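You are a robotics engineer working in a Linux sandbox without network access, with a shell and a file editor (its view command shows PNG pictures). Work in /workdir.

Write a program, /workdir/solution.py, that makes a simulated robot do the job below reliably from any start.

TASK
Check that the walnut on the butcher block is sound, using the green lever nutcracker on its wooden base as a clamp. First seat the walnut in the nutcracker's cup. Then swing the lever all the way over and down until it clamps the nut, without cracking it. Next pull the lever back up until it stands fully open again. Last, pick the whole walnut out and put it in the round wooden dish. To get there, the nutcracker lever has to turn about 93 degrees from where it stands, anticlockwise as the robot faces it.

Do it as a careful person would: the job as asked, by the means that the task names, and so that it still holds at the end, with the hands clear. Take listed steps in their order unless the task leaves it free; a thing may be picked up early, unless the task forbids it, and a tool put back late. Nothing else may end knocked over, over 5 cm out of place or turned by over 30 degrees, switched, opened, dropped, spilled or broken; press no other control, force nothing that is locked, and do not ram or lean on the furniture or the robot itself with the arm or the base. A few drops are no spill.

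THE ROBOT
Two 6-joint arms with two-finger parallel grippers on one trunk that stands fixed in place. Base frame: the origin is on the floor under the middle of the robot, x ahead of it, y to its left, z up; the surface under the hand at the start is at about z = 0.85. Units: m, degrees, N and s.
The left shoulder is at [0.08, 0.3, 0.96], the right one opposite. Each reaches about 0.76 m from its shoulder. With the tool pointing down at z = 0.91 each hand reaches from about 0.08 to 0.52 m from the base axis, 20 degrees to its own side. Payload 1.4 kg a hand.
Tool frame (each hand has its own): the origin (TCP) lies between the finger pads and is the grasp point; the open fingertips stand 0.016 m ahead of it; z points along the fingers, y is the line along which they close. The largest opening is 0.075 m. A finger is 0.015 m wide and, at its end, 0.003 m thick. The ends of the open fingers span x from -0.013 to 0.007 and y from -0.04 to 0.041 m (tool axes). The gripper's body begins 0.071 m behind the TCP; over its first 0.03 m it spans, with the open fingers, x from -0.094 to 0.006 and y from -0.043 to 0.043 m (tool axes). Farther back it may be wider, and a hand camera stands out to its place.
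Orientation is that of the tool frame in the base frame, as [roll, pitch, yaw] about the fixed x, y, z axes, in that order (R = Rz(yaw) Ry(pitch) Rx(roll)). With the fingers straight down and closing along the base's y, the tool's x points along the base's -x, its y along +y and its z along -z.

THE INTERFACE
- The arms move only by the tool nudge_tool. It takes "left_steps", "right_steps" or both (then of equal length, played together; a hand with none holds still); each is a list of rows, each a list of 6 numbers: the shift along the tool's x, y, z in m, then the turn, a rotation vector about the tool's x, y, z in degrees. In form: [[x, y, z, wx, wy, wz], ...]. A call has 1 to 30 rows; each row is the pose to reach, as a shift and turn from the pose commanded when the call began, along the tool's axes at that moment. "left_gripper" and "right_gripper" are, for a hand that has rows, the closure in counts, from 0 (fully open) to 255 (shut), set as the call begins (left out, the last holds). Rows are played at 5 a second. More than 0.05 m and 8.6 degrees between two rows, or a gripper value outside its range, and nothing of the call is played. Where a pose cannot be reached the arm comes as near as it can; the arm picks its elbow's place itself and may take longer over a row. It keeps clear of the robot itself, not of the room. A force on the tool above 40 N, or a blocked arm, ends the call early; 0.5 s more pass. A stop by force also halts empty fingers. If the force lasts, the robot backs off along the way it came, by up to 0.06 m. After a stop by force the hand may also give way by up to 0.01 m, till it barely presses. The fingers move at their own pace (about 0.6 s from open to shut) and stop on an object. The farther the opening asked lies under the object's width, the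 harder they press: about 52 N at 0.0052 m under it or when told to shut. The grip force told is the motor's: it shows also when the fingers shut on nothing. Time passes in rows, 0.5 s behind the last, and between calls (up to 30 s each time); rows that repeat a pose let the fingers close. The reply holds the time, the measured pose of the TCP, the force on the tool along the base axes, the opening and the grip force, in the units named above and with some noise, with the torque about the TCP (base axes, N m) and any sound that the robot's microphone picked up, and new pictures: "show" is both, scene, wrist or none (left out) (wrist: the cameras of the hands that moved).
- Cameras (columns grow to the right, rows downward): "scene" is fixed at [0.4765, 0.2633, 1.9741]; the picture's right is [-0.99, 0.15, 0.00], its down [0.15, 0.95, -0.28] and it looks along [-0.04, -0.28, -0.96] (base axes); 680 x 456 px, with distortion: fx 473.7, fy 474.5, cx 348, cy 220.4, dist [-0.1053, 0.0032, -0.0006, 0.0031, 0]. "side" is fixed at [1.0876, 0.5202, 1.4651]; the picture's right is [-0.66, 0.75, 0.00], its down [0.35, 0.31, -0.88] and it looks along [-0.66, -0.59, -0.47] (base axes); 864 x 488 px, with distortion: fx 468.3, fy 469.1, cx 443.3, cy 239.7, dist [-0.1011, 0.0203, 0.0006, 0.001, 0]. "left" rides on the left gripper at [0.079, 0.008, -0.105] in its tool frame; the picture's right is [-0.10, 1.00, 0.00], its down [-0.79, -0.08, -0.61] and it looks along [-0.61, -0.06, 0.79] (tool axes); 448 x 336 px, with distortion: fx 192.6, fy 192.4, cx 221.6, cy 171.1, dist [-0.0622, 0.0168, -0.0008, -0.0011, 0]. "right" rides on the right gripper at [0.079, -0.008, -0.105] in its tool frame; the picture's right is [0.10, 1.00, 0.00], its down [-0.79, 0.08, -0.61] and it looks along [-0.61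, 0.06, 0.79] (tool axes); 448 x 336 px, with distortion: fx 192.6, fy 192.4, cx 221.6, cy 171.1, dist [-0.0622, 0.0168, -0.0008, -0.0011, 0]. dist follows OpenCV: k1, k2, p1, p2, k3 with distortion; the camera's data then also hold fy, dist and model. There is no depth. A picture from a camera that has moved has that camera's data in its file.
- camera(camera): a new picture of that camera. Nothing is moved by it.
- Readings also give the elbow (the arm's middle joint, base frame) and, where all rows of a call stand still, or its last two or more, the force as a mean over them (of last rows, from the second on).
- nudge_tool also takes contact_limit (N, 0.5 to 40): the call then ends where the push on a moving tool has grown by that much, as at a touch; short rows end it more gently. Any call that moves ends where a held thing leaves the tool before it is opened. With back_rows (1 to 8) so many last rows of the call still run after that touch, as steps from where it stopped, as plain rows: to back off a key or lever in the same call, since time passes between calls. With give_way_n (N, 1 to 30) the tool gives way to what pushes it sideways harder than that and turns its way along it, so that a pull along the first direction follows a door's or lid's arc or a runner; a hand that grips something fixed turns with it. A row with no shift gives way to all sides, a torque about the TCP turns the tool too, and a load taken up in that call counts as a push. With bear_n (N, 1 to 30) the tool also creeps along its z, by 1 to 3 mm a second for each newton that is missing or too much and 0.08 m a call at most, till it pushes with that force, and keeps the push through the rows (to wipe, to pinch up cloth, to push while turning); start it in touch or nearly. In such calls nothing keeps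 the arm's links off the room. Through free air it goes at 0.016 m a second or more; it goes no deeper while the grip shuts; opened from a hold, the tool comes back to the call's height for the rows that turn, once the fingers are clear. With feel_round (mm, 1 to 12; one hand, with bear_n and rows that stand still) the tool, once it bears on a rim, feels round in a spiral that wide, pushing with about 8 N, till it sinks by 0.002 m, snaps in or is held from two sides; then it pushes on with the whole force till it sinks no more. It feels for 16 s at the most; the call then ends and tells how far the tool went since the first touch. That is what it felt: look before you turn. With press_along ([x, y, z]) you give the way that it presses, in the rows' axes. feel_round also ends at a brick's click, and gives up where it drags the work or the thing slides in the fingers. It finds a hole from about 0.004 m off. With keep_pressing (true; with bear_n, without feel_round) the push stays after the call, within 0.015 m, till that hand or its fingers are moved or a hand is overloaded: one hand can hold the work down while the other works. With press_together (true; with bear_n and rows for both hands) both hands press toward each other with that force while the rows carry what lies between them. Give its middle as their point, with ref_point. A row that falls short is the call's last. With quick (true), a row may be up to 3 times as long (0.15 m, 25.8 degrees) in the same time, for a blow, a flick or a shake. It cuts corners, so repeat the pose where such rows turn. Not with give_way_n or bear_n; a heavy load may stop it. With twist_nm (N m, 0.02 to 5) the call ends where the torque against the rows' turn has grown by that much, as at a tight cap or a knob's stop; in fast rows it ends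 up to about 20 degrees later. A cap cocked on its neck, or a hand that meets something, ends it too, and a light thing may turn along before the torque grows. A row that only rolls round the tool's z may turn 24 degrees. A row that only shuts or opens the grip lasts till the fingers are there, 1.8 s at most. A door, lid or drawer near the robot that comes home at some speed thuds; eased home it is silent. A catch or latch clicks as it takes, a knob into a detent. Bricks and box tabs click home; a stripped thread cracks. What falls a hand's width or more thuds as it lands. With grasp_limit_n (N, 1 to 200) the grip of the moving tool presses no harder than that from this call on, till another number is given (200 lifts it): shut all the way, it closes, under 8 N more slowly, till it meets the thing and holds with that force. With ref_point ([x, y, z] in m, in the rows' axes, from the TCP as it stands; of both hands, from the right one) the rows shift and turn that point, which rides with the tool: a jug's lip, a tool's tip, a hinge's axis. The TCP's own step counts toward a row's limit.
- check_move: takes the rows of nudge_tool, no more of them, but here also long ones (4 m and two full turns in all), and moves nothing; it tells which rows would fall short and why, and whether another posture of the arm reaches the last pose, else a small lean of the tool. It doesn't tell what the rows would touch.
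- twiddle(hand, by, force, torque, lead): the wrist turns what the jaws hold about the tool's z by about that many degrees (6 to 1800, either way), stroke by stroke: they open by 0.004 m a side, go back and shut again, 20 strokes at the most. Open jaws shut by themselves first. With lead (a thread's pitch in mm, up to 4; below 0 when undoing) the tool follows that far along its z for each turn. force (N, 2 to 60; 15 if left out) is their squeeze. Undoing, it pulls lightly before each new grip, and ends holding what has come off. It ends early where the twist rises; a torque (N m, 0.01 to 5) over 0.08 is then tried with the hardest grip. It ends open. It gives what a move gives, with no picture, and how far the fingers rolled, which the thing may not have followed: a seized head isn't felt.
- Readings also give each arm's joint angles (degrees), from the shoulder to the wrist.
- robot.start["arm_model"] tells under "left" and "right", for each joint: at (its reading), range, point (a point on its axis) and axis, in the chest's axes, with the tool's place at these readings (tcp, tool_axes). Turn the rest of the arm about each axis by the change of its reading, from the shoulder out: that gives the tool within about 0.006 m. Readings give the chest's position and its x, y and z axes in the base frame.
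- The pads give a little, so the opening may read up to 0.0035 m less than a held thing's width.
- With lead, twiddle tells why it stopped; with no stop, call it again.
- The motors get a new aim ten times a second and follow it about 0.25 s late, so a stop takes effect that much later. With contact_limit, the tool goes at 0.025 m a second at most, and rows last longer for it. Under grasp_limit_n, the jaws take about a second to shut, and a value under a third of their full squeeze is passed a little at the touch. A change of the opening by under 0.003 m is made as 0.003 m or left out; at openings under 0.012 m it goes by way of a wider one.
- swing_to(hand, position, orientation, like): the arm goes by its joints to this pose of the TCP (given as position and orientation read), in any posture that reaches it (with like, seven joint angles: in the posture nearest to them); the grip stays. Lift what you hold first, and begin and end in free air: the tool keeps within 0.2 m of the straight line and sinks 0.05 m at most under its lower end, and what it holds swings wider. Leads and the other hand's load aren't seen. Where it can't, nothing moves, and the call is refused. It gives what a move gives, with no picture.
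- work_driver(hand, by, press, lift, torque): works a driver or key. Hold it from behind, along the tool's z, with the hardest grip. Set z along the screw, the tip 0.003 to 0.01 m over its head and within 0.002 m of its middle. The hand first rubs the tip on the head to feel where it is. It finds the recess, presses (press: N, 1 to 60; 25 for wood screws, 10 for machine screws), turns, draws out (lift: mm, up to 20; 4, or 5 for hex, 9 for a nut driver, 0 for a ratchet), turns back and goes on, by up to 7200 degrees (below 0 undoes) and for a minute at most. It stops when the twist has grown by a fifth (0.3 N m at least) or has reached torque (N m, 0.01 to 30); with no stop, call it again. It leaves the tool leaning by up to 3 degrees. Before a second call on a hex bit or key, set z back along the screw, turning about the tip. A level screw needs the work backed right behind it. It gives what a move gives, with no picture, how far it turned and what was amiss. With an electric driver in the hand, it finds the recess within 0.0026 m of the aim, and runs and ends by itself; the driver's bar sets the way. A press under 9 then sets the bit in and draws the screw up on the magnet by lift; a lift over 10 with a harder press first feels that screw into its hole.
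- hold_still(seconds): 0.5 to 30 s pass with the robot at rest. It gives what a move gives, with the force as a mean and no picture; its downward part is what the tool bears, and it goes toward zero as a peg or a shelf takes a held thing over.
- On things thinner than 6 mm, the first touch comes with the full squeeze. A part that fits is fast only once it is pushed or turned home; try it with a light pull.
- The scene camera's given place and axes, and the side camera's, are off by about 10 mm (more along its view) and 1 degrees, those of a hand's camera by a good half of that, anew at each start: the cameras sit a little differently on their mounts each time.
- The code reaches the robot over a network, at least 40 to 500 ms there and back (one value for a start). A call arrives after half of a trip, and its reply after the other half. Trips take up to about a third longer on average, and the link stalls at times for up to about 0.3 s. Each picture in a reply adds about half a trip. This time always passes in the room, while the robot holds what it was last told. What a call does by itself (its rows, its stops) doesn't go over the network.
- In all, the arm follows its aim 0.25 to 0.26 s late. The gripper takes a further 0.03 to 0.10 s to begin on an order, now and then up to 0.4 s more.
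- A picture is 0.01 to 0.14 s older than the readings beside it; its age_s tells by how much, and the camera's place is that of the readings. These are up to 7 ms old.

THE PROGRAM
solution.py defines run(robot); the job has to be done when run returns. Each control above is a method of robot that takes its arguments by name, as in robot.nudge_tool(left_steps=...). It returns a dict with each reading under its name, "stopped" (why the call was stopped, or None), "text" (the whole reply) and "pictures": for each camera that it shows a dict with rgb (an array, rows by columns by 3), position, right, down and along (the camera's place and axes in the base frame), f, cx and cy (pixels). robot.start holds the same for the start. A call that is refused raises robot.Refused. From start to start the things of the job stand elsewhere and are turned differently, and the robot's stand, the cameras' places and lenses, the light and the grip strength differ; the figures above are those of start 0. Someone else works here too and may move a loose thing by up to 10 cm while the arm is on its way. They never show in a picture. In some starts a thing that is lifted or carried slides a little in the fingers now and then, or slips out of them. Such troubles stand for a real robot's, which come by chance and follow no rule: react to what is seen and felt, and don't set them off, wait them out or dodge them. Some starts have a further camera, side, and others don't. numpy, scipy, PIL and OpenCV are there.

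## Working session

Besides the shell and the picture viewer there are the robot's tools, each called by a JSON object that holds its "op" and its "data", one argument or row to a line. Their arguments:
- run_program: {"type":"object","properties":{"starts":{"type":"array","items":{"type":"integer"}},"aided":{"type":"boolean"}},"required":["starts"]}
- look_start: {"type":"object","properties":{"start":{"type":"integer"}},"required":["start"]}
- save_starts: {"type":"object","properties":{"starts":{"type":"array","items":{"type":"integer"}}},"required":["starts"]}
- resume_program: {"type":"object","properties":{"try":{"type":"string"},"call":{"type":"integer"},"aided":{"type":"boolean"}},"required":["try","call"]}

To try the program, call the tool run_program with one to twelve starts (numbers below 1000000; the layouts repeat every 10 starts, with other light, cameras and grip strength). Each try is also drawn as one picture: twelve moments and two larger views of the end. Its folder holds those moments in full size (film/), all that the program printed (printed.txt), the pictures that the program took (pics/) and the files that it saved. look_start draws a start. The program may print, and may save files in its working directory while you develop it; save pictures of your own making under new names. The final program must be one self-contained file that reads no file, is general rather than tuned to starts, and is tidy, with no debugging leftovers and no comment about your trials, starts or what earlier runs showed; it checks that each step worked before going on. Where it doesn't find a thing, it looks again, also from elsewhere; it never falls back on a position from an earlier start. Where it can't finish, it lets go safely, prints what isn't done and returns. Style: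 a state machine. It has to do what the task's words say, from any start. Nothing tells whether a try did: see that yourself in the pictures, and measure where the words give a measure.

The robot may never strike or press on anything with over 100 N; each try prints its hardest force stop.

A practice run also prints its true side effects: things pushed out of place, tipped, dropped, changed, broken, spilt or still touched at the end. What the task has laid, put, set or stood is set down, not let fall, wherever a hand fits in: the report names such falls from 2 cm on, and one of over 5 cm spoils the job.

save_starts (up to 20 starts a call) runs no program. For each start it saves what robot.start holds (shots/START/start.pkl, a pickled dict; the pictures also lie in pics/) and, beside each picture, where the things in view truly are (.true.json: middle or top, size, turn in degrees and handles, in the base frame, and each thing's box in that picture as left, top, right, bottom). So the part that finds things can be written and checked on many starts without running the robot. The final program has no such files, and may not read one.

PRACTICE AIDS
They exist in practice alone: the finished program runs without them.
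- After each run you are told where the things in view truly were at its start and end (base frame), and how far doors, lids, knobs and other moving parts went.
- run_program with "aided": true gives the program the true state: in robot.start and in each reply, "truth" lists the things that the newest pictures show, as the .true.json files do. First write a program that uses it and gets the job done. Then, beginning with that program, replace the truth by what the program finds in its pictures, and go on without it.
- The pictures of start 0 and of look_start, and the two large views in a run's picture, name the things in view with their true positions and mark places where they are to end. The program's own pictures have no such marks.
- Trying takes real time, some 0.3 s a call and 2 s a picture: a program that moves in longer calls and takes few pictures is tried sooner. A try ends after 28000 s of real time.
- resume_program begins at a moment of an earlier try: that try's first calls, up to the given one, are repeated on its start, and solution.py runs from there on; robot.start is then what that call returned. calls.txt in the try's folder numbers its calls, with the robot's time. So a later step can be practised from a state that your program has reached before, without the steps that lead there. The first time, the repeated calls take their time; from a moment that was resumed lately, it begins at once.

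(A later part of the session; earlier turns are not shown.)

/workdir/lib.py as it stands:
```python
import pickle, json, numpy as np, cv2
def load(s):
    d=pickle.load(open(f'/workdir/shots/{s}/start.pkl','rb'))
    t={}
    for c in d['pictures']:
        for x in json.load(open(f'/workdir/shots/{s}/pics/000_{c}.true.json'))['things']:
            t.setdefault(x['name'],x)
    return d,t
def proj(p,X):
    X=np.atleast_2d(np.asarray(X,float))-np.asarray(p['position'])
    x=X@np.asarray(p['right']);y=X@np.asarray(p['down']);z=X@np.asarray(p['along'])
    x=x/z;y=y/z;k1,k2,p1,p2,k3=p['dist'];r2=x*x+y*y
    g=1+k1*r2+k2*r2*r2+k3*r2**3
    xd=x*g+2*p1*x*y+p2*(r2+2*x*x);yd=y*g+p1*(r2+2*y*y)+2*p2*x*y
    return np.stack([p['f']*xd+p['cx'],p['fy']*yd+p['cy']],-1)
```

View /workdir/v/a.png

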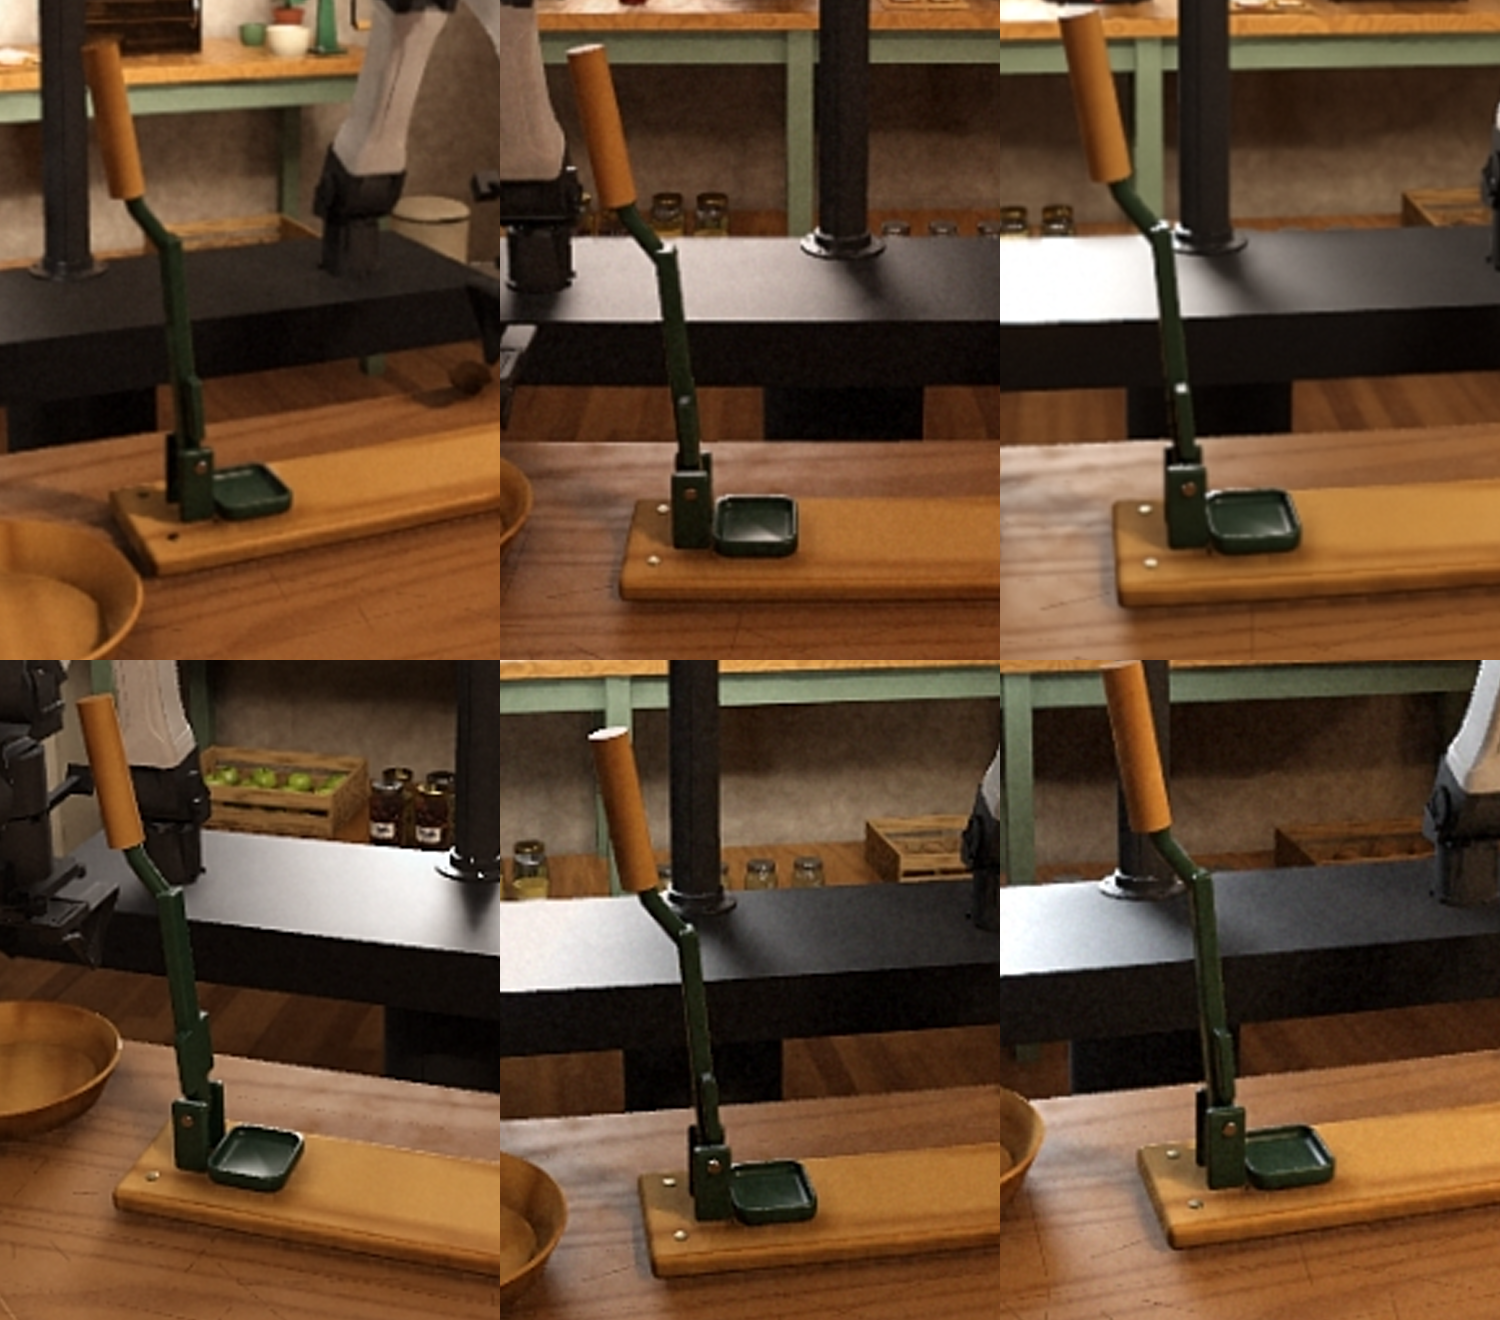

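```bash
cd /workdir; python3 -c "
from lib import *
ims=[]
for s,h in [(1,'left'),(18,'left'),(4,'left'),(5,'right'),(0,'left'),(19,'left')]:
    d,t=load(s)
    p=d['pictures']['side']
    c=np.array(d[h+'_position'])+[0,0.0,0.11]
    u,v=proj(p,c)[0]
    im=p['rgb'][:,:,::-1]
    im=(255*(im/255.)**0.55).astype(np.uint8)
    k=3.0*np.linalg.norm(c-p['position'])/0.85*468/p['f']*0.85
    M=np.array([[k,0,230-k*u],[0,k,260-k*v]])
    ims.append(cv2.warpAffine(im,M,(460,520),flags=cv2.INTER_CUBIC))
cv2.imwrite('v/a.png',np.vstack([np.hstack(ims[:3]),np.hstack(ims[3:])]))
"
```

```text
(no output)
```

View /workdir/v/a.png

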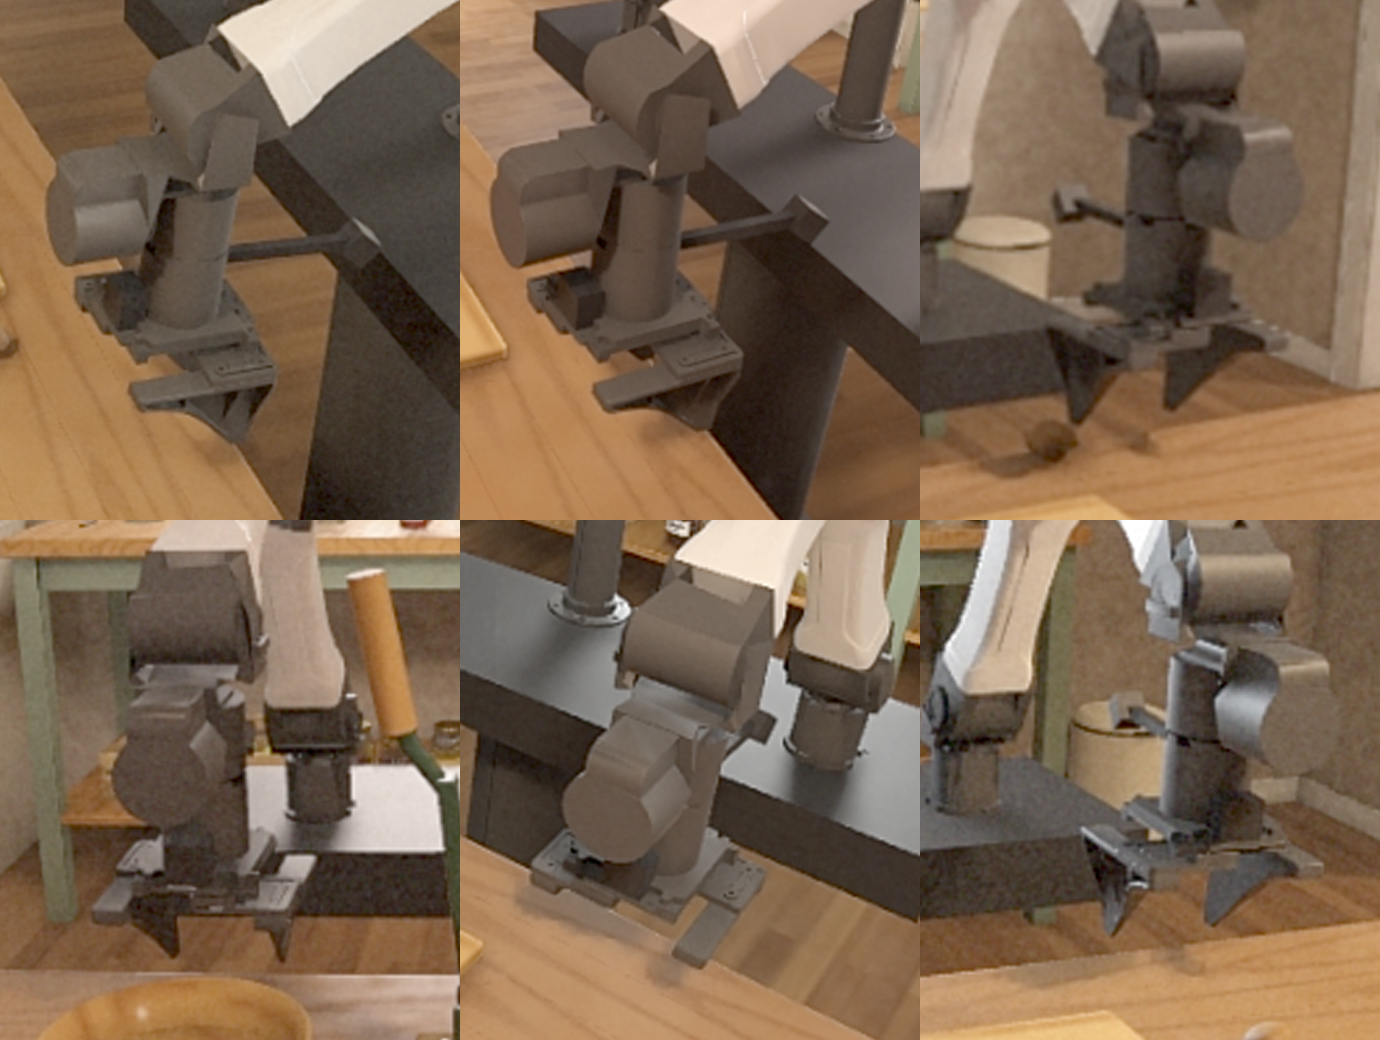

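```bash
cd /workdir; cat > kin.py <<'EOF'
import numpy as np
from scipy.spatial.transform import Rotation as Rot
def rotv(v):
    v=np.asarray(v,float);a=np.linalg.norm(v)
    if a<1e-12: return np.eye(3)
    k=v/a;K=np.array([[0,-k[2],k[1]],[k[2],0,-k[0]],[-k[1],k[0],0]])
    return np.eye(3)+np.sin(a)*K+(1-np.cos(a))*K@K
def logr(R): return Rot.from_matrix(R).as_rotvec()
def Rx(d): return rotv([np.radians(d),0,0])
def Ry(d): return rotv([0,np.radians(d),0])
def Rz(d): return rotv([0,0,np.radians(d)])
DOWN=np.diag([-1.,1,-1])
def ori(head,tilt,roll=0): return Rz(head)@Ry(-tilt)@DOWN@Rz(roll)
class Kin:
    J=[0,1,3,4,5,6]
    def __init__(s,start,hand):
        m=start['arm_model'][hand];c=np.array(start['chest position']);A=np.array(start['chest axes']).T
        s.at=np.radians(np.array(m['at'])[s.J]);s.rng=np.radians(np.array(m['range'])[s.J])
        s.pt=np.array(m['point'])[s.J]@A.T+c;ax=np.array(m['axis'])[s.J]@A.T;s.ax=ax/np.linalg.norm(ax,axis=1)[:,None]
        s.p0=A@np.array(m['tcp'])+c;u,_,v=np.linalg.svd(A@np.array(m['tool_axes']).T);s.R0=u@v
    def fk(s,q,full=False):
        R=np.eye(3);t=np.zeros(3);P=[];A=[];F=[]
        for i in range(6):
            P.append(R@s.pt[i]+t);A.append(R@s.ax[i])
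            Ri=rotv(s.ax[i]*(q[i]-s.at[i]))
            t=t+R@(s.pt[i]-Ri@s.pt[i]);R=R@Ri;F.append((R,t))
        p=R@s.p0+t;Rt=R@s.R0
        if full: return p,Rt,np.array(P),np.array(A),F
        return p,Rt
    def ik(s,p,R,q=None,n=60):
        q=s.at.copy() if q is None else q.copy()
        for _ in range(n):
            pp,RR,P,A,_f=s.fk(q,True)
            e=np.r_[p-pp,0.2*logr(R@RR.T)]
            if np.linalg.norm(e)<1e-4: break
            J=np.vstack([np.cross(A,pp-P).T,0.2*A.T])
            dq=J.T@np.linalg.solve(J@J.T+1e-4*np.eye(6),e)
            dq*=min(1,0.4/np.abs(dq).max())
            q=np.clip(q+dq,s.rng[:,0],s.rng[:,1])
        return q,np.linalg.norm(e)
EOF
python3 -c "
from lib import *
from kin import *
d,t=load(0)
print(d['arm_model']['left']['tool_axes'], Rot.from_euler('xyz',d['left_orientation'],degrees=True).as_matrix().round(4))
for h in ['left','right']:
  k=Kin(d,h)
  for cy in [-0.03,-0.13]:
    p=np.array([0.54,cy,0.89])
    print(h,cy)
    for head in ([-90,-75,-60,-45,-30,-15,0] if h=='left' else [-60,-45,-30,-15,0,15,30]):
      s=''
      for tilt in [20,30,35,40,45,50,55,60,70]:
        q,e=k.ik(p,ori(head,tilt))
        s+=(' %d:%3d/%3d/%4d'%(tilt,*np.degrees(q[[2,4,5]])) if e<1e-3 else ' %d:  --- %4.0f  '%(tilt,e*1000))
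      print('  head',head,s)
"
```

```text
[[-1.0, 0.0092, -0.0037], [0.0092, 0.9999, -0.0063], [0.0037, -0.0063, -1.0]] [[-1.      0.0088  0.0034]
 [ 0.0087  0.9999 -0.007 ]
 [-0.0035 -0.007  -1.    ]]
left -0.03
  head -90  20:  ---   43   30:  ---   24   35:  ---   14   40:  ---    3   45: 33/ 50/ -54 50: 44/ 46/ -53 55: 53/ 41/ -51 60: 60/ 37/ -49 70: 72/ 29/ -41
  head -75  20:  ---   36   30:  ---    9   35: 30/ 66/ -38 40: 47/ 62/ -38 45: 57/ 59/ -36 50: 66/ 55/ -35 55: 73/ 51/ -33 60: 79/ 48/ -30 70: 90/ 42/ -23
  head -60  20:  ---   31   30: 23/ 76/ -24 35: 46/ 74/ -23 40: 59/ 71/ -23 45: 69/ 69/ -21 50: 77/ 67/ -20 55: 84/ 64/ -19 60: 90/ 62/ -17 70:100/ 59/ -12
  head -45  20:  ---   26   30: 34/ 84/  -9 35: 52/ 83/  -9 40: 64/ 82/  -9 45: 74/ 81/  -8 50: 82/ 80/  -8 55: 89/ 79/  -7 60: 95/ 78/  -6 70:105/ 77/  -4
  head -30  20:  ---   27   30: 36/ 92/   4 35: 53/ 92/   4 40: 65/ 93/   3 45: 75/ 93/   3 50: 83/ 94/   3 55: 90/ 94/   3 60: 96/ 94/   2 70:106/ 95/   2
  head -15  20:  ---   29   30: 30/100/  18 35: 49/102/  18 40: 62/104/  17 45: 71/105/  16 50: 79/107/  15 55: 87/109/  14 60: 93/111/  12 70:103/113/   9
  head 0  20:  ---   34   30:  ---    3   35: 39/110/  32 40: 53/113/  31 45: 63/117/  30 50: 71/120/  29 55: 78/123/  27 60: 84/125/  24 70: 95/130/  18
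left -0.13
  head -90  20:  ---   87   30:  ---   64   35:  ---   52   40:  ---   41   45:  ---   30   50:  ---   19   55:  ---    5   60: 30/ 43/ -37 70: 53/ 36/ -29
  head -75  20:  ---   81   30:  ---   52   35:  ---   38   40:  ---   24   45:  ---    8   50: 33/ 61/ -27 55: 48/ 58/ -25 60: 58/ 56/ -22 70: 72/ 51/ -16
  head -60  20:  ---   77   30:  ---   45   35:  ---   29   40:  ---   12   45: 32/ 75/ -15 50: 49/ 73/ -14 55: 61/ 72/ -12 60: 69/ 70/ -11 70: 82/ 68/  -8
  head -45  20:  ---   76   30:  ---   42   35:  ---   25   40:  ---    5   45: 39/ 87/  -2 50: 54/ 87/  -2 55: 65/ 86/  -2 60: 73/ 86/  -1 70: 85/ 86/  -1
  head -30  20:  ---   77   30:  ---   43   35:  ---   26   40:  ---    8   45: 36/ 99/   9 50: 52/100/   9 55: 63/101/   8 60: 72/102/   7 70: 84/104/   5
  head -15  20:  ---   79   30:  ---   49   35:  ---   34   40:  ---   18   45:  ---    1   50: 42/113/  21 55: 55/115/  19 60: 64/117/  17 70: 77/121/  12
  head 0  20:  ---   84   30:  ---   58   35:  ---   46   40:  ---   33   45:  ---   19   50:  ---    6   55: 32/128/  33 60: 46/131/  30 70: 63/137/  23
right -0.03
  head -60  20:  ---   48   30:  ---   37   35:  ---   39   40:  ---   41   45:  ---   42   50:  ---   42   55:  ---   41   60:  ---   62   70:  ---  102  
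  head -45  20:  ---   23   30:  ---   22   35:  ---   14   40:  ---   13   45:  ---   10   50:  ---    6   55:  ---    3   60:  ---    2   70: 13/159/  87
  head -30  20:  ---   17   30:  ---    2   35: 33/121/  60 40: 43/126/  60 45: 51/130/  59 50: 57/135/  59 55: 63/140/  58 60: 68/145/  56 70: 77/154/  49
  head -15  20:  ---   13   30: 41/111/  43 35: 53/115/  43 40: 62/119/  42 45: 69/123/  41 50: 76/127/  40 55: 82/131/  38 60: 87/135/  35 70: 97/141/  27
  head 0  20:  ---    6   30: 52/105/  28 35: 63/108/  27 40: 72/110/  26 45: 80/113/  25 50: 87/116/  24 55: 93/118/  22 60: 98/121/  20 70:108/125/  15
  head 15  20:  ---    3   30: 57/ 97/  13 35: 68/ 99/  13 40: 77/100/  12 45: 85/101/  12 50: 92/103/  11 55: 99/104/  10 60:104/105/   9 70:114/108/   6
  head 30  20:  ---    2   30: 59/ 89/   0 35: 70/ 89/   0 40: 79/ 89/   0 45: 87/ 89/   0 50: 94/ 89/   0 55:100/ 89/   0 60:106/ 89/   0 70:115/ 89/   0
right -0.13
  head -60  20: 25/109/  80 30: 33/119/  83 35: 36/124/  85 40: 38/129/  87 45: 39/134/  89 50: 39/139/  91 55: 39/144/  93 60: 37/149/  96 70:  ---   28  
  head -45  20: 39/108/  64 30: 52/117/  66 35: 57/122/  67 40: 62/127/  67 45: 65/132/  67 50: 69/137/  67 55: 72/142/  67 60: 76/147/  67 70: 82/157/  63
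  head -30  20: 47/105/  49 30: 63/113/  49 35: 70/118/  49 40: 76/122/  49 45: 81/126/  48 50: 86/131/  47 55: 91/135/  45 60: 96/139/  42 70:104/147/  34
  head -15  20: 52/101/  33 30: 71/107/  33 35: 78/111/  33 40: 85/114/  32 45: 92/117/  31 50: 97/120/  30 55:103/124/  28 60:108/127/  25 70:116/132/  19
  head 0  20: 55/ 96/  18 30: 75/100/  18 35: 83/102/  18 40: 91/104/  17 45: 98/106/  16 50:104/108/  16 55:110/110/  14 60:115/111/  13 70:123/114/   9
  head 15  20: 56/ 91/   4 30: 77/ 92/   4 35: 86/ 92/   4 40: 93/ 93/   4 45:100/ 93/   3 50:107/ 94/   3 55:112/ 94/   3 60:118/ 95/   2 70:126/ 95/   2
  head 30  20: 56/ 86/ -10 30: 77/ 84/  -9 35: 85/ 83/  -9 40: 93/ 82/  -9 45:100/ 81/  -8 50:106/ 80/  -8 55:112/ 79/  -7 60:117/ 78/  -6 70:126/ 76/  -5
```

```bash
cd /workdir; cat > dev.py <<'EOF'
# development helpers (not part of the final program)
import pickle, numpy as np
from kin import *
class Dev:
    def __init__(s,robot):
        s.r=robot;s.last=robot.start;s.log=[]
        s.cmd={h:s.pose(h) for h in('left','right')}
    def pose(s,h,r=None):
        r=r or s.last
        return np.array(r[h+'_position']),Rot.from_euler('xyz',r[h+'_orientation'],degrees=True).as_matrix()
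    def rec(s,tag,r):
        s.log.append((tag,{h:(p.copy(),R.copy()) for h,(p,R) in s.cmd.items()},r))
        if 'left_position' in r: s.last=r
        return r
    def rows(s,h,poses):
        p0,R0=s.cmd[h]
        return [np.r_[R0.T@(p-p0),np.degrees(logr(R0.T@R))].tolist() for p,R in poses]
    def line(s,a,b,step=0.03,turn=7,n=None):
        w=logr(a[1].T@b[1])
        n=n or max(1,int(np.ceil(max(np.linalg.norm(b[0]-a[0])/step,np.degrees(np.linalg.norm(w))/turn))))
        return [(a[0]+(b[0]-a[0])*k/n,a[1]@rotv(w*k/n)) for k in range(1,n+1)]
    def play(s,paths,tag='',show='none',**kw):
        n=max(len(v) for v in paths.values())
        paths={h:v+[v[-1]]*(n-len(v)) for h,v in paths.items()}
        for i in range(0,n,30):
            a={h+'_steps':s.rows(h,v[i:i+30]) for h,v in paths.items()}
            r=s.r.nudge_tool(**a,show=show if i+30>=n else 'none',**kw)
            for h,v in paths.items(): s.cmd[h]=v[i:i+30][-1]
            if r['stopped']:
                print('STOPPED',tag,r['stopped'])
                for h in paths: s.cmd[h]=s.pose(h,r)
                s.rec(tag,r);break
            s.rec(tag,r)
        for h,v in paths.items():
            p,R=s.pose(h)
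            print(tag,h,'t=%.1f'%r['clock'],'p',p,'err mm',((p-v[-1][0])*1000).round(1),'deg',np.degrees(logr(R@v[-1][1].T)).round(1),'F',r[h+'_force'],'op',r[h+'_opening'],r[h+'_gripper_force'])
        return r
    def go(s,h,p,R=None,tag='',step=0.03,hold=0,**kw):
        R=s.cmd[h][1] if R is None else R
        l=s.line(s.cmd[h],(np.array(p,float),R),step)
        return s.play({h:l+[l[-1]]*hold},tag,**kw)
    def go2(s,l,r,tag='',**kw):
        return s.play({'left':s.line(s.cmd['left'],(np.array(l[0],float),l[1])),'right':s.line(s.cmd['right'],(np.array(r[0],float),r[1]))},tag,**kw)
    def cam(s,c,tag=''):
        r=s.r.camera(camera=c);s.log.append((tag,dict(s.cmd),r));return r
    def save(s):
        pickle.dump((s.r.start,s.log),open('log.pkl','wb'))
EOF
cat > solution.py <<'EOF'
import sys; sys.path.insert(0,'/workdir')
from dev import *
def run(robot):
    d=Dev(robot)
    T={x['name']:x for x in robot.start['truth']}
    cup=np.array(T['nutcracker cup']['top']); nut=np.array(T['walnut']['centre'])
    L,R=d.cmd['left'],d.cmd['right']
    r=d.go2((L[0]+[0,0,.1],L[1]),(R[0]+[0,0,.1],R[1]),'up'); print(r['text'])
    d.go2(([.26,.40,1.0],ori(20,20)),([.26,-.40,1.0],ori(-20,20)),'park')
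    r=d.cam('scene','park'); print(r.keys(), r['text'])
    # hands look at one another
    d.go2(([.33,.09,1.06],ori(-90,20)),([.33,-.06,1.12],ori(0,30)),'each',show='both')
    d.go2(([.33,.09,1.06],ori(-90,20)),([.33,-.06,1.12],ori(0,30)),'each2',show='wrist',right_gripper=170,left_gripper=255)
    d.cam('side')
    d.go2(([.33,.2,1.06],ori(-30,20)),([.26,-.40,1.0],ori(-20,20)),'back',left_gripper=0,right_gripper=0)
    hd=np.degrees(np.arctan2(nut[1]-.3,nut[0]-.06))
    for dz in (.14,.08,.04):
        d.go('left',nut+[0,0,dz],ori(hd,28),'nut%g'%dz,show='wrist',hold=2)
    d.go('left',nut+[0,0,.12],ori(hd,28),'nutup')
    for dz in (.14,.08,.04):
        d.go('left',cup+[-.01,.02,dz+.015],ori(-50,48),'cup%g'%dz,show='both',hold=2)
    d.cam('side')
    d.go('left',[.40,.15,1.0],ori(-30,40),'away')
    d.save()
EOF
```

```text
(no output)
```

{"op": "run_program", "data": {
  "starts": [4],
  "aided": true
}}

```text
start 4: the program ran to its end; ended at 26 s after 16 calls; force stops 0; side effects: none; picture: runs/002_start4/film.png
truly, at the start (base frame, m): walnut middle [0.403, 0.234, 0.865], turned 33.0 degrees; nutcracker cup top [0.54, -0.03, 0.871], turned 90.0 degrees; nutcracker lever middle [0.54, -0.093, 1.043], turned to 95.0 degrees (shut -9.0, open 95.0); nut dish middle [0.619, -0.215, 0.866], turned 176.0 degrees; lever nutcracker middle [0.54, 0.05, 0.883], turned 90.0 degrees; flour crock middle [0.49, -0.697, 0.995], turned 180.0 degrees; butter churn middle [0.82, 0.32, 0.938], turned -90.0 degrees; churn crank middle [0.82, 0.297, 0.971], turned to -0.0 degrees (shut 0.0, open 360.0)
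truly, at the end (base frame, m): walnut middle [0.403, 0.234, 0.865], turned 33.0 degrees; nutcracker cup top [0.54, -0.03, 0.871], turned 90.0 degrees; nutcracker lever middle [0.54, -0.093, 1.043], turned to 95.0 degrees (shut -9.0, open 95.0); nut dish middle [0.619, -0.215, 0.866], turned 176.0 degrees; lever nutcracker middle [0.54, 0.05, 0.883], turned 90.0 degrees; flour crock middle [0.49, -0.697, 0.995], turned 180.0 degrees; crock lid middle [0.49, -0.697, 1.174], turned 180.0 degrees
truly, parts that move: nutcracker lever turns from -9 (shut) to 95 (open) degrees: 95 at the start, 95 to 95 on the way, 95 at the end; churn crank turns from 0 (shut) to 360 (open) degrees: -0 at the start, -0 to -0 on the way, -0 at the end; coffee mill crank turns from 0 (shut) to 360 (open) degrees: 0 at the start, 0 to 0 on the way, 0 at the end
rientation: [-179.5, -1.7, -179.4]
right_force: [-4.7, -0.1, -3.5]
right_ft_torque: [0.0, -0.1, -0.04]
right_opening: 0.0749
right_gripper_force: 0.0
right_joint angles: [0.3, 25.3, 0.0, 74.0, 82.4, 90.5, -0.3]
right_elbow: [0.1931, -0.299, 1.1991]
left joints allow a turn about the tool's z of: [120.0, -120.0]
right joints allow a turn about the tool's z of: [120.0, -120.0]
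chest position: [-0.0001, 0.0, 0.9601]
chest axes: [[1.0, 0.0, 0.0], [0.0, 1.0, 0.0], [0.0, 0.0, 1.0]]
park left t=3.1 p [0.2596 0.4019 1.0001] err mm [-0.4  1.9  0.1] deg [0.3 0.3 0.1] F [2.3, -0.2, 2.2] op 0.0749 0.0
park right t=3.1 p [ 0.2623 -0.4003  0.9997] err mm [ 2.3 -0.3 -0.3] deg [-0.4  0.1 -0.5] F [3.1, -0.7, 3.5] op 0.0749 0.1
dict_keys(['stopped', 'text', 'taken', 'truth', 'pictures']) taken
each left t=7.1 p [0.3285 0.0917 1.0596] err mm [-1.5  1.7 -0.4] deg [-0.   0.   0.4] F [-0.5, 2.0, -1.2] op 0.0749 0.0
each right t=7.1 p [ 0.3277 -0.0614  1.12  ] err mm [-2.3 -1.4  0. ] deg [ 0.6 -0.   0.1] F [-2.3, -3.0, -3.5] op 0.0749 0.2
each2 left t=8.3 p [0.3281 0.0911 1.0599] err mm [-1.9  1.1 -0.1] deg [ 0.  -0.1  0.2] F [-2.4, 3.2, -2.7] op 0.0 35.7
each2 right t=8.3 p [ 0.3281 -0.0609  1.1198] err mm [-1.9 -0.9 -0.2] deg [ 0.6 -0.   0.1] F [-1.6, -3.7, -3.9] op 0.0252 0.1
back left t=11.7 p [0.3301 0.1973 1.0595] err mm [ 0.1 -2.7 -0.5] deg [ 0.1  0.4 -0.7] F [3.0, -1.8, 1.7] op 0.0742 0.1
back right t=11.7 p [ 0.2595 -0.3999  1.0014] err mm [-0.5  0.1  1.4] deg [-0.4 -0.1 -0.6] F [0.7, 1.0, 2.9] op 0.0749 0.1
nut0.14 left t=13.4 p [0.402  0.233  1.0088] err mm [-1.  -1.   3.8] deg [-0.2 -0.1 -0.7] F [0.9, -1.0, 1.3] op 0.0742 0.1
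nut0.08 left t=14.8 p [0.4044 0.2331 0.9497] err mm [ 1.4 -0.9  4.7] deg [-0.3 -0.4 -0.6] F [0.2, -0.4, 2.0] op 0.0742 0.2
nut0.04 left t=16.2 p [0.4041 0.2327 0.9085] err mm [ 1.1 -1.3  3.5] deg [-0.3 -0.4 -0.6] F [-0.4, -0.3, 1.7] op 0.0742 0.1
nutup left t=17.4 p [0.4022 0.2346 0.979 ] err mm [-0.8  0.6 -6. ] deg [ 0.1  0.7 -0.3] F [-1.0, -0.4, -3.1] op 0.0742 0.1
cup0.14 left t=20.4 p [ 0.5309 -0.0067  1.0287] err mm [0.9 3.3 2.7] deg [-0.  -0.3  0.5] F [-5.7, 3.8, -1.8] op 0.0742 0.1
cup0.08 left t=22.0 p [ 0.5315 -0.008   0.9673] err mm [1.5 2.  1.3] deg [0.2 0.1 0.5] F [4.0, -2.2, 1.6] op 0.0742 0.0
cup0.04 left t=23.4 p [ 0.5315 -0.0081  0.9358] err mm [1.5 1.9 9.8] deg [-0.2 -0.7  0.5] F [0.6, -1.4, 1.9] op 0.0742 0.0
away left t=25.8 p [0.4014 0.146  1.0012] err mm [ 1.4 -4.   1.2] deg [-0.3 -0.7 -0.8] F [4.6, -2.1, 2.0] op 0.0742 0.1
```

```bash
cd /workdir; ls runs/002_start4 runs/002_start4/pics; cat runs/002_start4/calls.txt | cut -c1-150 | head -30; head -20 runs/002_start4/printed.txt; python3 -c "
import cv2,numpy as np,glob
fs=sorted(glob.glob('runs/002_start4/pics/*left.png')+glob.glob('runs/002_start4/pics/*right.png'))
print(fs)
ims=[cv2.imread(f) for f in fs]
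for i,f in zip(ims,fs): cv2.putText(i,f.split('/')[-1],(5,20),0,0.6,(0,255,0),1)
while len(ims)%3: ims.append(ims[0]*0)
cv2.imwrite('v/a.png',np.vstack([np.hstack(ims[i:i+3]) for i in range(0,len(ims),3)]))
"
```

```text
runs/002_start4:
calls.txt
film
film.png
log.pkl
pics
printed.txt
solution.py

runs/002_start4/pics:
000_left.json
000_left.png
000_right.json
000_right.png
000_scene.json
000_scene.png
000_side.json
000_side.png
003_scene.json
003_scene.png
004_left.json
004_left.png
004_right.json
004_right.png
004_scene.json
004_scene.png
005_left.json
005_left.png
005_right.json
005_right.png
006_side.json
006_side.png
008_left.json
008_left.png
010_left.json
010_left.png
011_left.json
011_left.png
013_left.json
013_left.png
013_scene.json
013_scene.png
014_left.json
014_left.png
014_scene.json
014_scene.png
015_left.json
015_left.png
015_scene.json
015_scene.png
016_side.json
016_side.png
1 1.4 s nudge_tool
2 3.1 s nudge_tool
3 3.2 s camera
4 7.1 s nudge_tool
5 8.3 s nudge_tool
6 8.5 s camera
7 11.7 s nudge_tool
8 13.4 s nudge_tool
9 14.8 s nudge_tool
10 16.2 s nudge_tool
11 17.4 s nudge_tool
12 20.4 s nudge_tool
13 22.0 s nudge_tool
14 23.4 s nudge_tool
15 23.5 s camera
16 25.8 s nudge_tool
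up left t=1.4 p [0.3961 0.2972 0.9802] err mm [-0.6 -0.1 -5.2] deg [ 0.   0.8 -0.1] F [-1.5, -0.4, -3.3] op 0.0749 0.0
up right t=1.4 p [ 0.393  -0.3001  0.9793] err mm [-0.8  0.  -5.5] deg [-0.  1.  0.] F [-4.7, -0.1, -3.5] op 0.0749 0.0
clock: 1.4
left_position: [0.3961, 0.2972, 0.9802]
left_orientation: [-179.6, -0.8, 179.3]
left_force: [-1.5, -0.4, -3.3]
left_ft_torque: [-0.01, -0.05, 0.02]
left_opening: 0.0749
left_gripper_force: 0.0
left_joint angles: [0.3, 25.2, 0.0, 73.8, 81.8, 89.6, -0.4]
left_elbow: [0.1919, 0.299, 1.199]
right_position: [0.393, -0.3001, 0.9793]
right_orientation: [-179.5, -1.7, -179.4]
right_force: [-4.7, -0.1, -3.5]
right_ft_torque: [0.0, -0.1, -0.04]
right_opening: 0.0749
right_gripper_force: 0.0
right_joint angles: [0.3, 25.3, 0.0, 74.0, 82.4, 90.5, -0.3]
right_elbow: [0.1931, -0.299, 1.1991]
left joints allow a turn about the tool's z of: [120.0, -120.0]
['runs/002_start4/pics/000_left.png', 'runs/002_start4/pics/000_right.png', 'runs/002_start4/pics/004_left.png', 'runs/002_start4/pics/004_right.png', 'runs/002_start4/pics/005_left.png', 'runs/002_start4/pics/005_right.png', 'runs/002_start4/pics/008_left.png', 'runs/002_start4/pics/010_left.png', 'runs/002_start4/pics/011_left.png', 'runs/002_start4/pics/013_left.png', 'runs/002_start4/pics/014_left.png', 'runs/002_start4/pics/015_left.png']
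```

View /workdir/v/a.png

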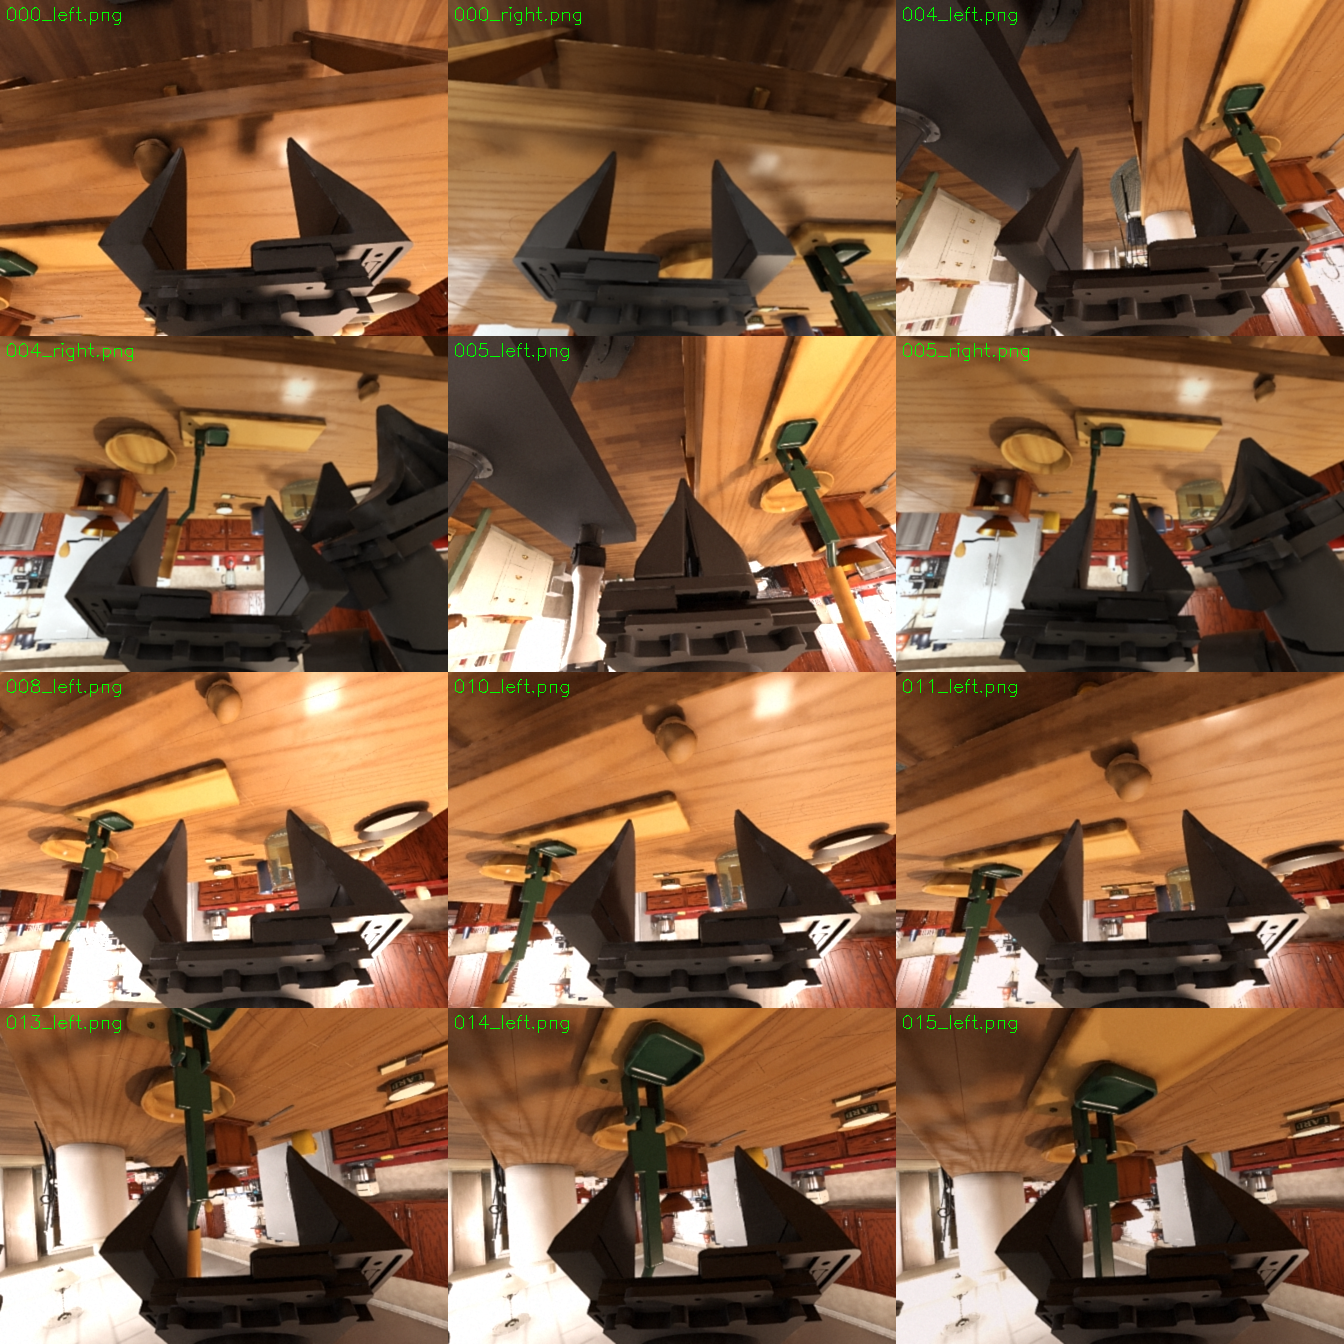

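```bash
cd /workdir; python3 -c "
import cv2,numpy as np
P='runs/002_start4/pics/'
def crop(f,u,v,k,w=440,h=400,g=1):
    im=cv2.imread(P+f);im=(255*(im/255.)**g).astype(np.uint8)
    return cv2.warpAffine(im,np.array([[k,0,w/2-k*u],[0,k,h/2-k*v]],float),(w,h),flags=cv2.INTER_CUBIC)
a=[crop('010_left.png',226,66,5),crop('011_left.png',232,104,5),crop('014_left.png',212,80,3,g=.6),
crop('003_scene.png',478,232,6),crop('015_scene.png',380,250,2.2,g=.6),crop('016_side.png',450,240,2,g=.6)]
cv2.imwrite('v/a.png',np.vstack([np.hstack(a[:3]),np.hstack(a[3:])]))
"
```

```text
(no output)
```

View /workdir/v/a.png

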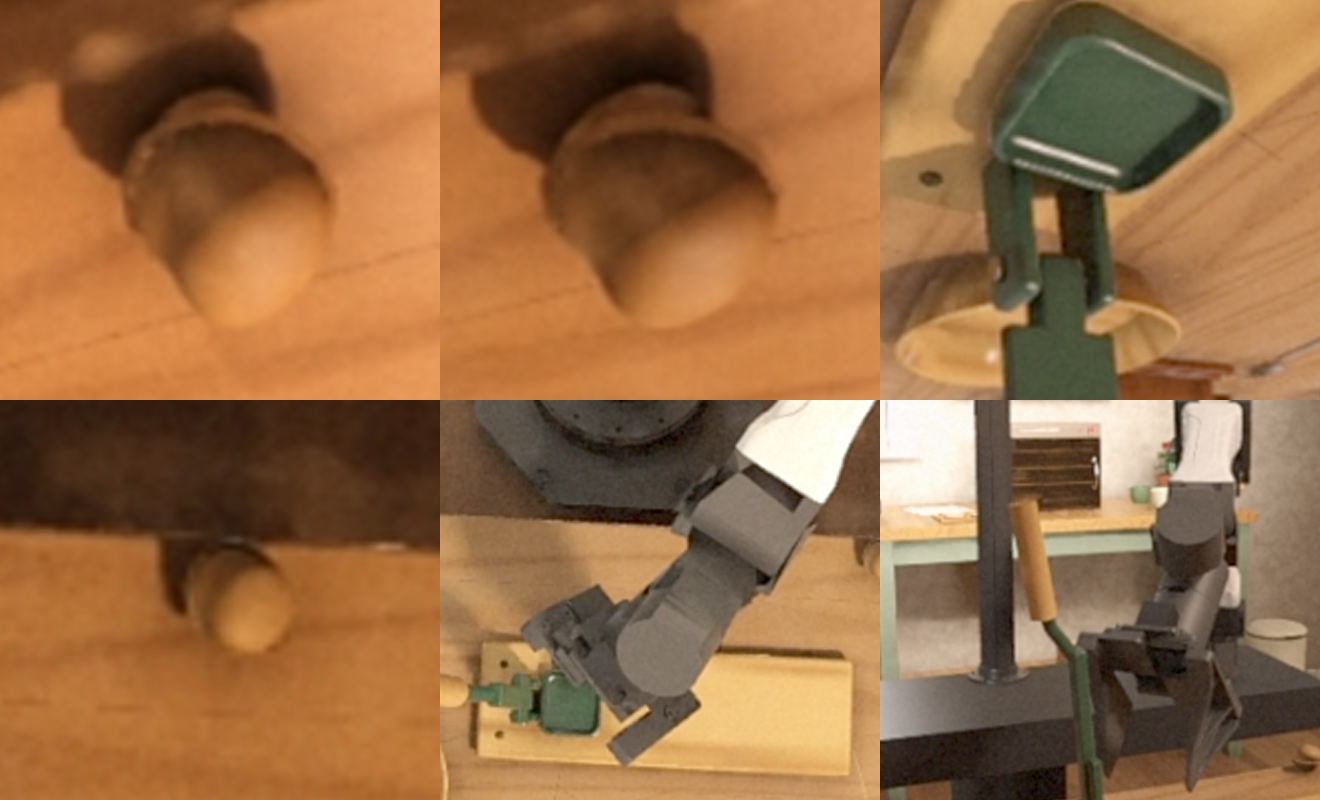

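```bash
cd /workdir; cat >> lib.py <<'EOF'
def runpics(run,cams=('left','right')):
    st,log=pickle.load(open(f'/workdir/runs/{run}/log.pkl','rb'))
    out=[]
    for tag,cmd,r in [('start',None,st)]+log:
        for c,p in r.get('pictures',{}).items():
            if c in cams: out.append((tag,c,p,r))
    return st,out
def sheet(ims,n=3,f='v/a.png'):
    ims=list(ims)
    while len(ims)%n: ims.append(ims[0]*0)
    cv2.imwrite('/workdir/'+f,np.vstack([np.hstack(ims[i:i+n]) for i in range(0,len(ims),n)]))
def box_edges(lo,hi):
    import itertools
    V=np.array(list(itertools.product(*zip(lo,hi))))
    return [(V[i],V[j]) for i in range(8) for j in range(i) if bin(i^j).count('1')==1]
def draw(im,p,segs,col=(255,255,0),k=1,off=(0,0)):
    for a,b in segs:
        X=np.linspace(a,b,12)
        if ((X-p['position'])@p['along']).min()<0.02: continue
        c=(X-p['position']);r=np.hypot(c@p['right'],c@p['down'])/(c@p['along'])
        X=X[r<1.7]
        if len(X)<2: continue
        uv=((proj(p,X)-off+.5)*k-.5)
        cv2.polylines(im,[(uv*16).astype(np.int32)],False,col,1,cv2.LINE_AA,4)
EOF
python3 -c "
from lib import *
st,P=runpics('002_start4')
ims=[]
for tag,c,p,r in P:
    if tag in('each2','start') and c=='left' or tag=='each': continue
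    im=p['rgb'][:,:,::-1].copy()
    segs=box_edges((.49,-.11,.85),(.59,.21,.866))+box_edges((.516,-.052,.866),(.564,-.008,.877))+[((.54,-.068,.905),(.54,-.082,1.06)),((.54,-.108,1.09),(.54,-.124,1.17))]+box_edges((.403-.015,.234-.015,.85),(.403+.015,.234+.015,.879))
    draw(im,p,segs);cv2.putText(im,tag+c,(5,20),0,.6,(0,255,0));ims.append(im)
    print(tag,c,[(x['name'],x.get('box')) for x in r['truth']][:5])
sheet(ims)
"
```

```text
start right [('walnut', None), ('nutcracker cup', None), ('nutcracker lever', None), ('nut dish', None), ('lever nutcracker', None)]
each2 right [('walnut', None), ('nutcracker cup', None), ('nutcracker lever', None), ('nut dish', None), ('lever nutcracker', None)]
nut0.14 left [('walnut', None), ('nutcracker cup', None), ('nutcracker lever', None), ('nut dish', None), ('lever nutcracker', None)]
nut0.08 left [('walnut', None), ('nutcracker cup', None), ('nutcracker lever', None), ('nut dish', None), ('lever nutcracker', None)]
nut0.04 left [('walnut', None), ('nutcracker cup', None), ('nutcracker lever', None), ('nut dish', None), ('lever nutcracker', None)]
cup0.14 left [('walnut', None), ('nutcracker cup', None), ('nutcracker lever', None), ('nut dish', None), ('lever nutcracker', None)]
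cup0.08 left [('walnut', None), ('nutcracker cup', None), ('nutcracker lever', None), ('nut dish', None), ('lever nutcracker', None)]
cup0.04 left [('walnut', None), ('nutcracker cup', None), ('nutcracker lever', None), ('nut dish', None), ('lever nutcracker', None)]
```

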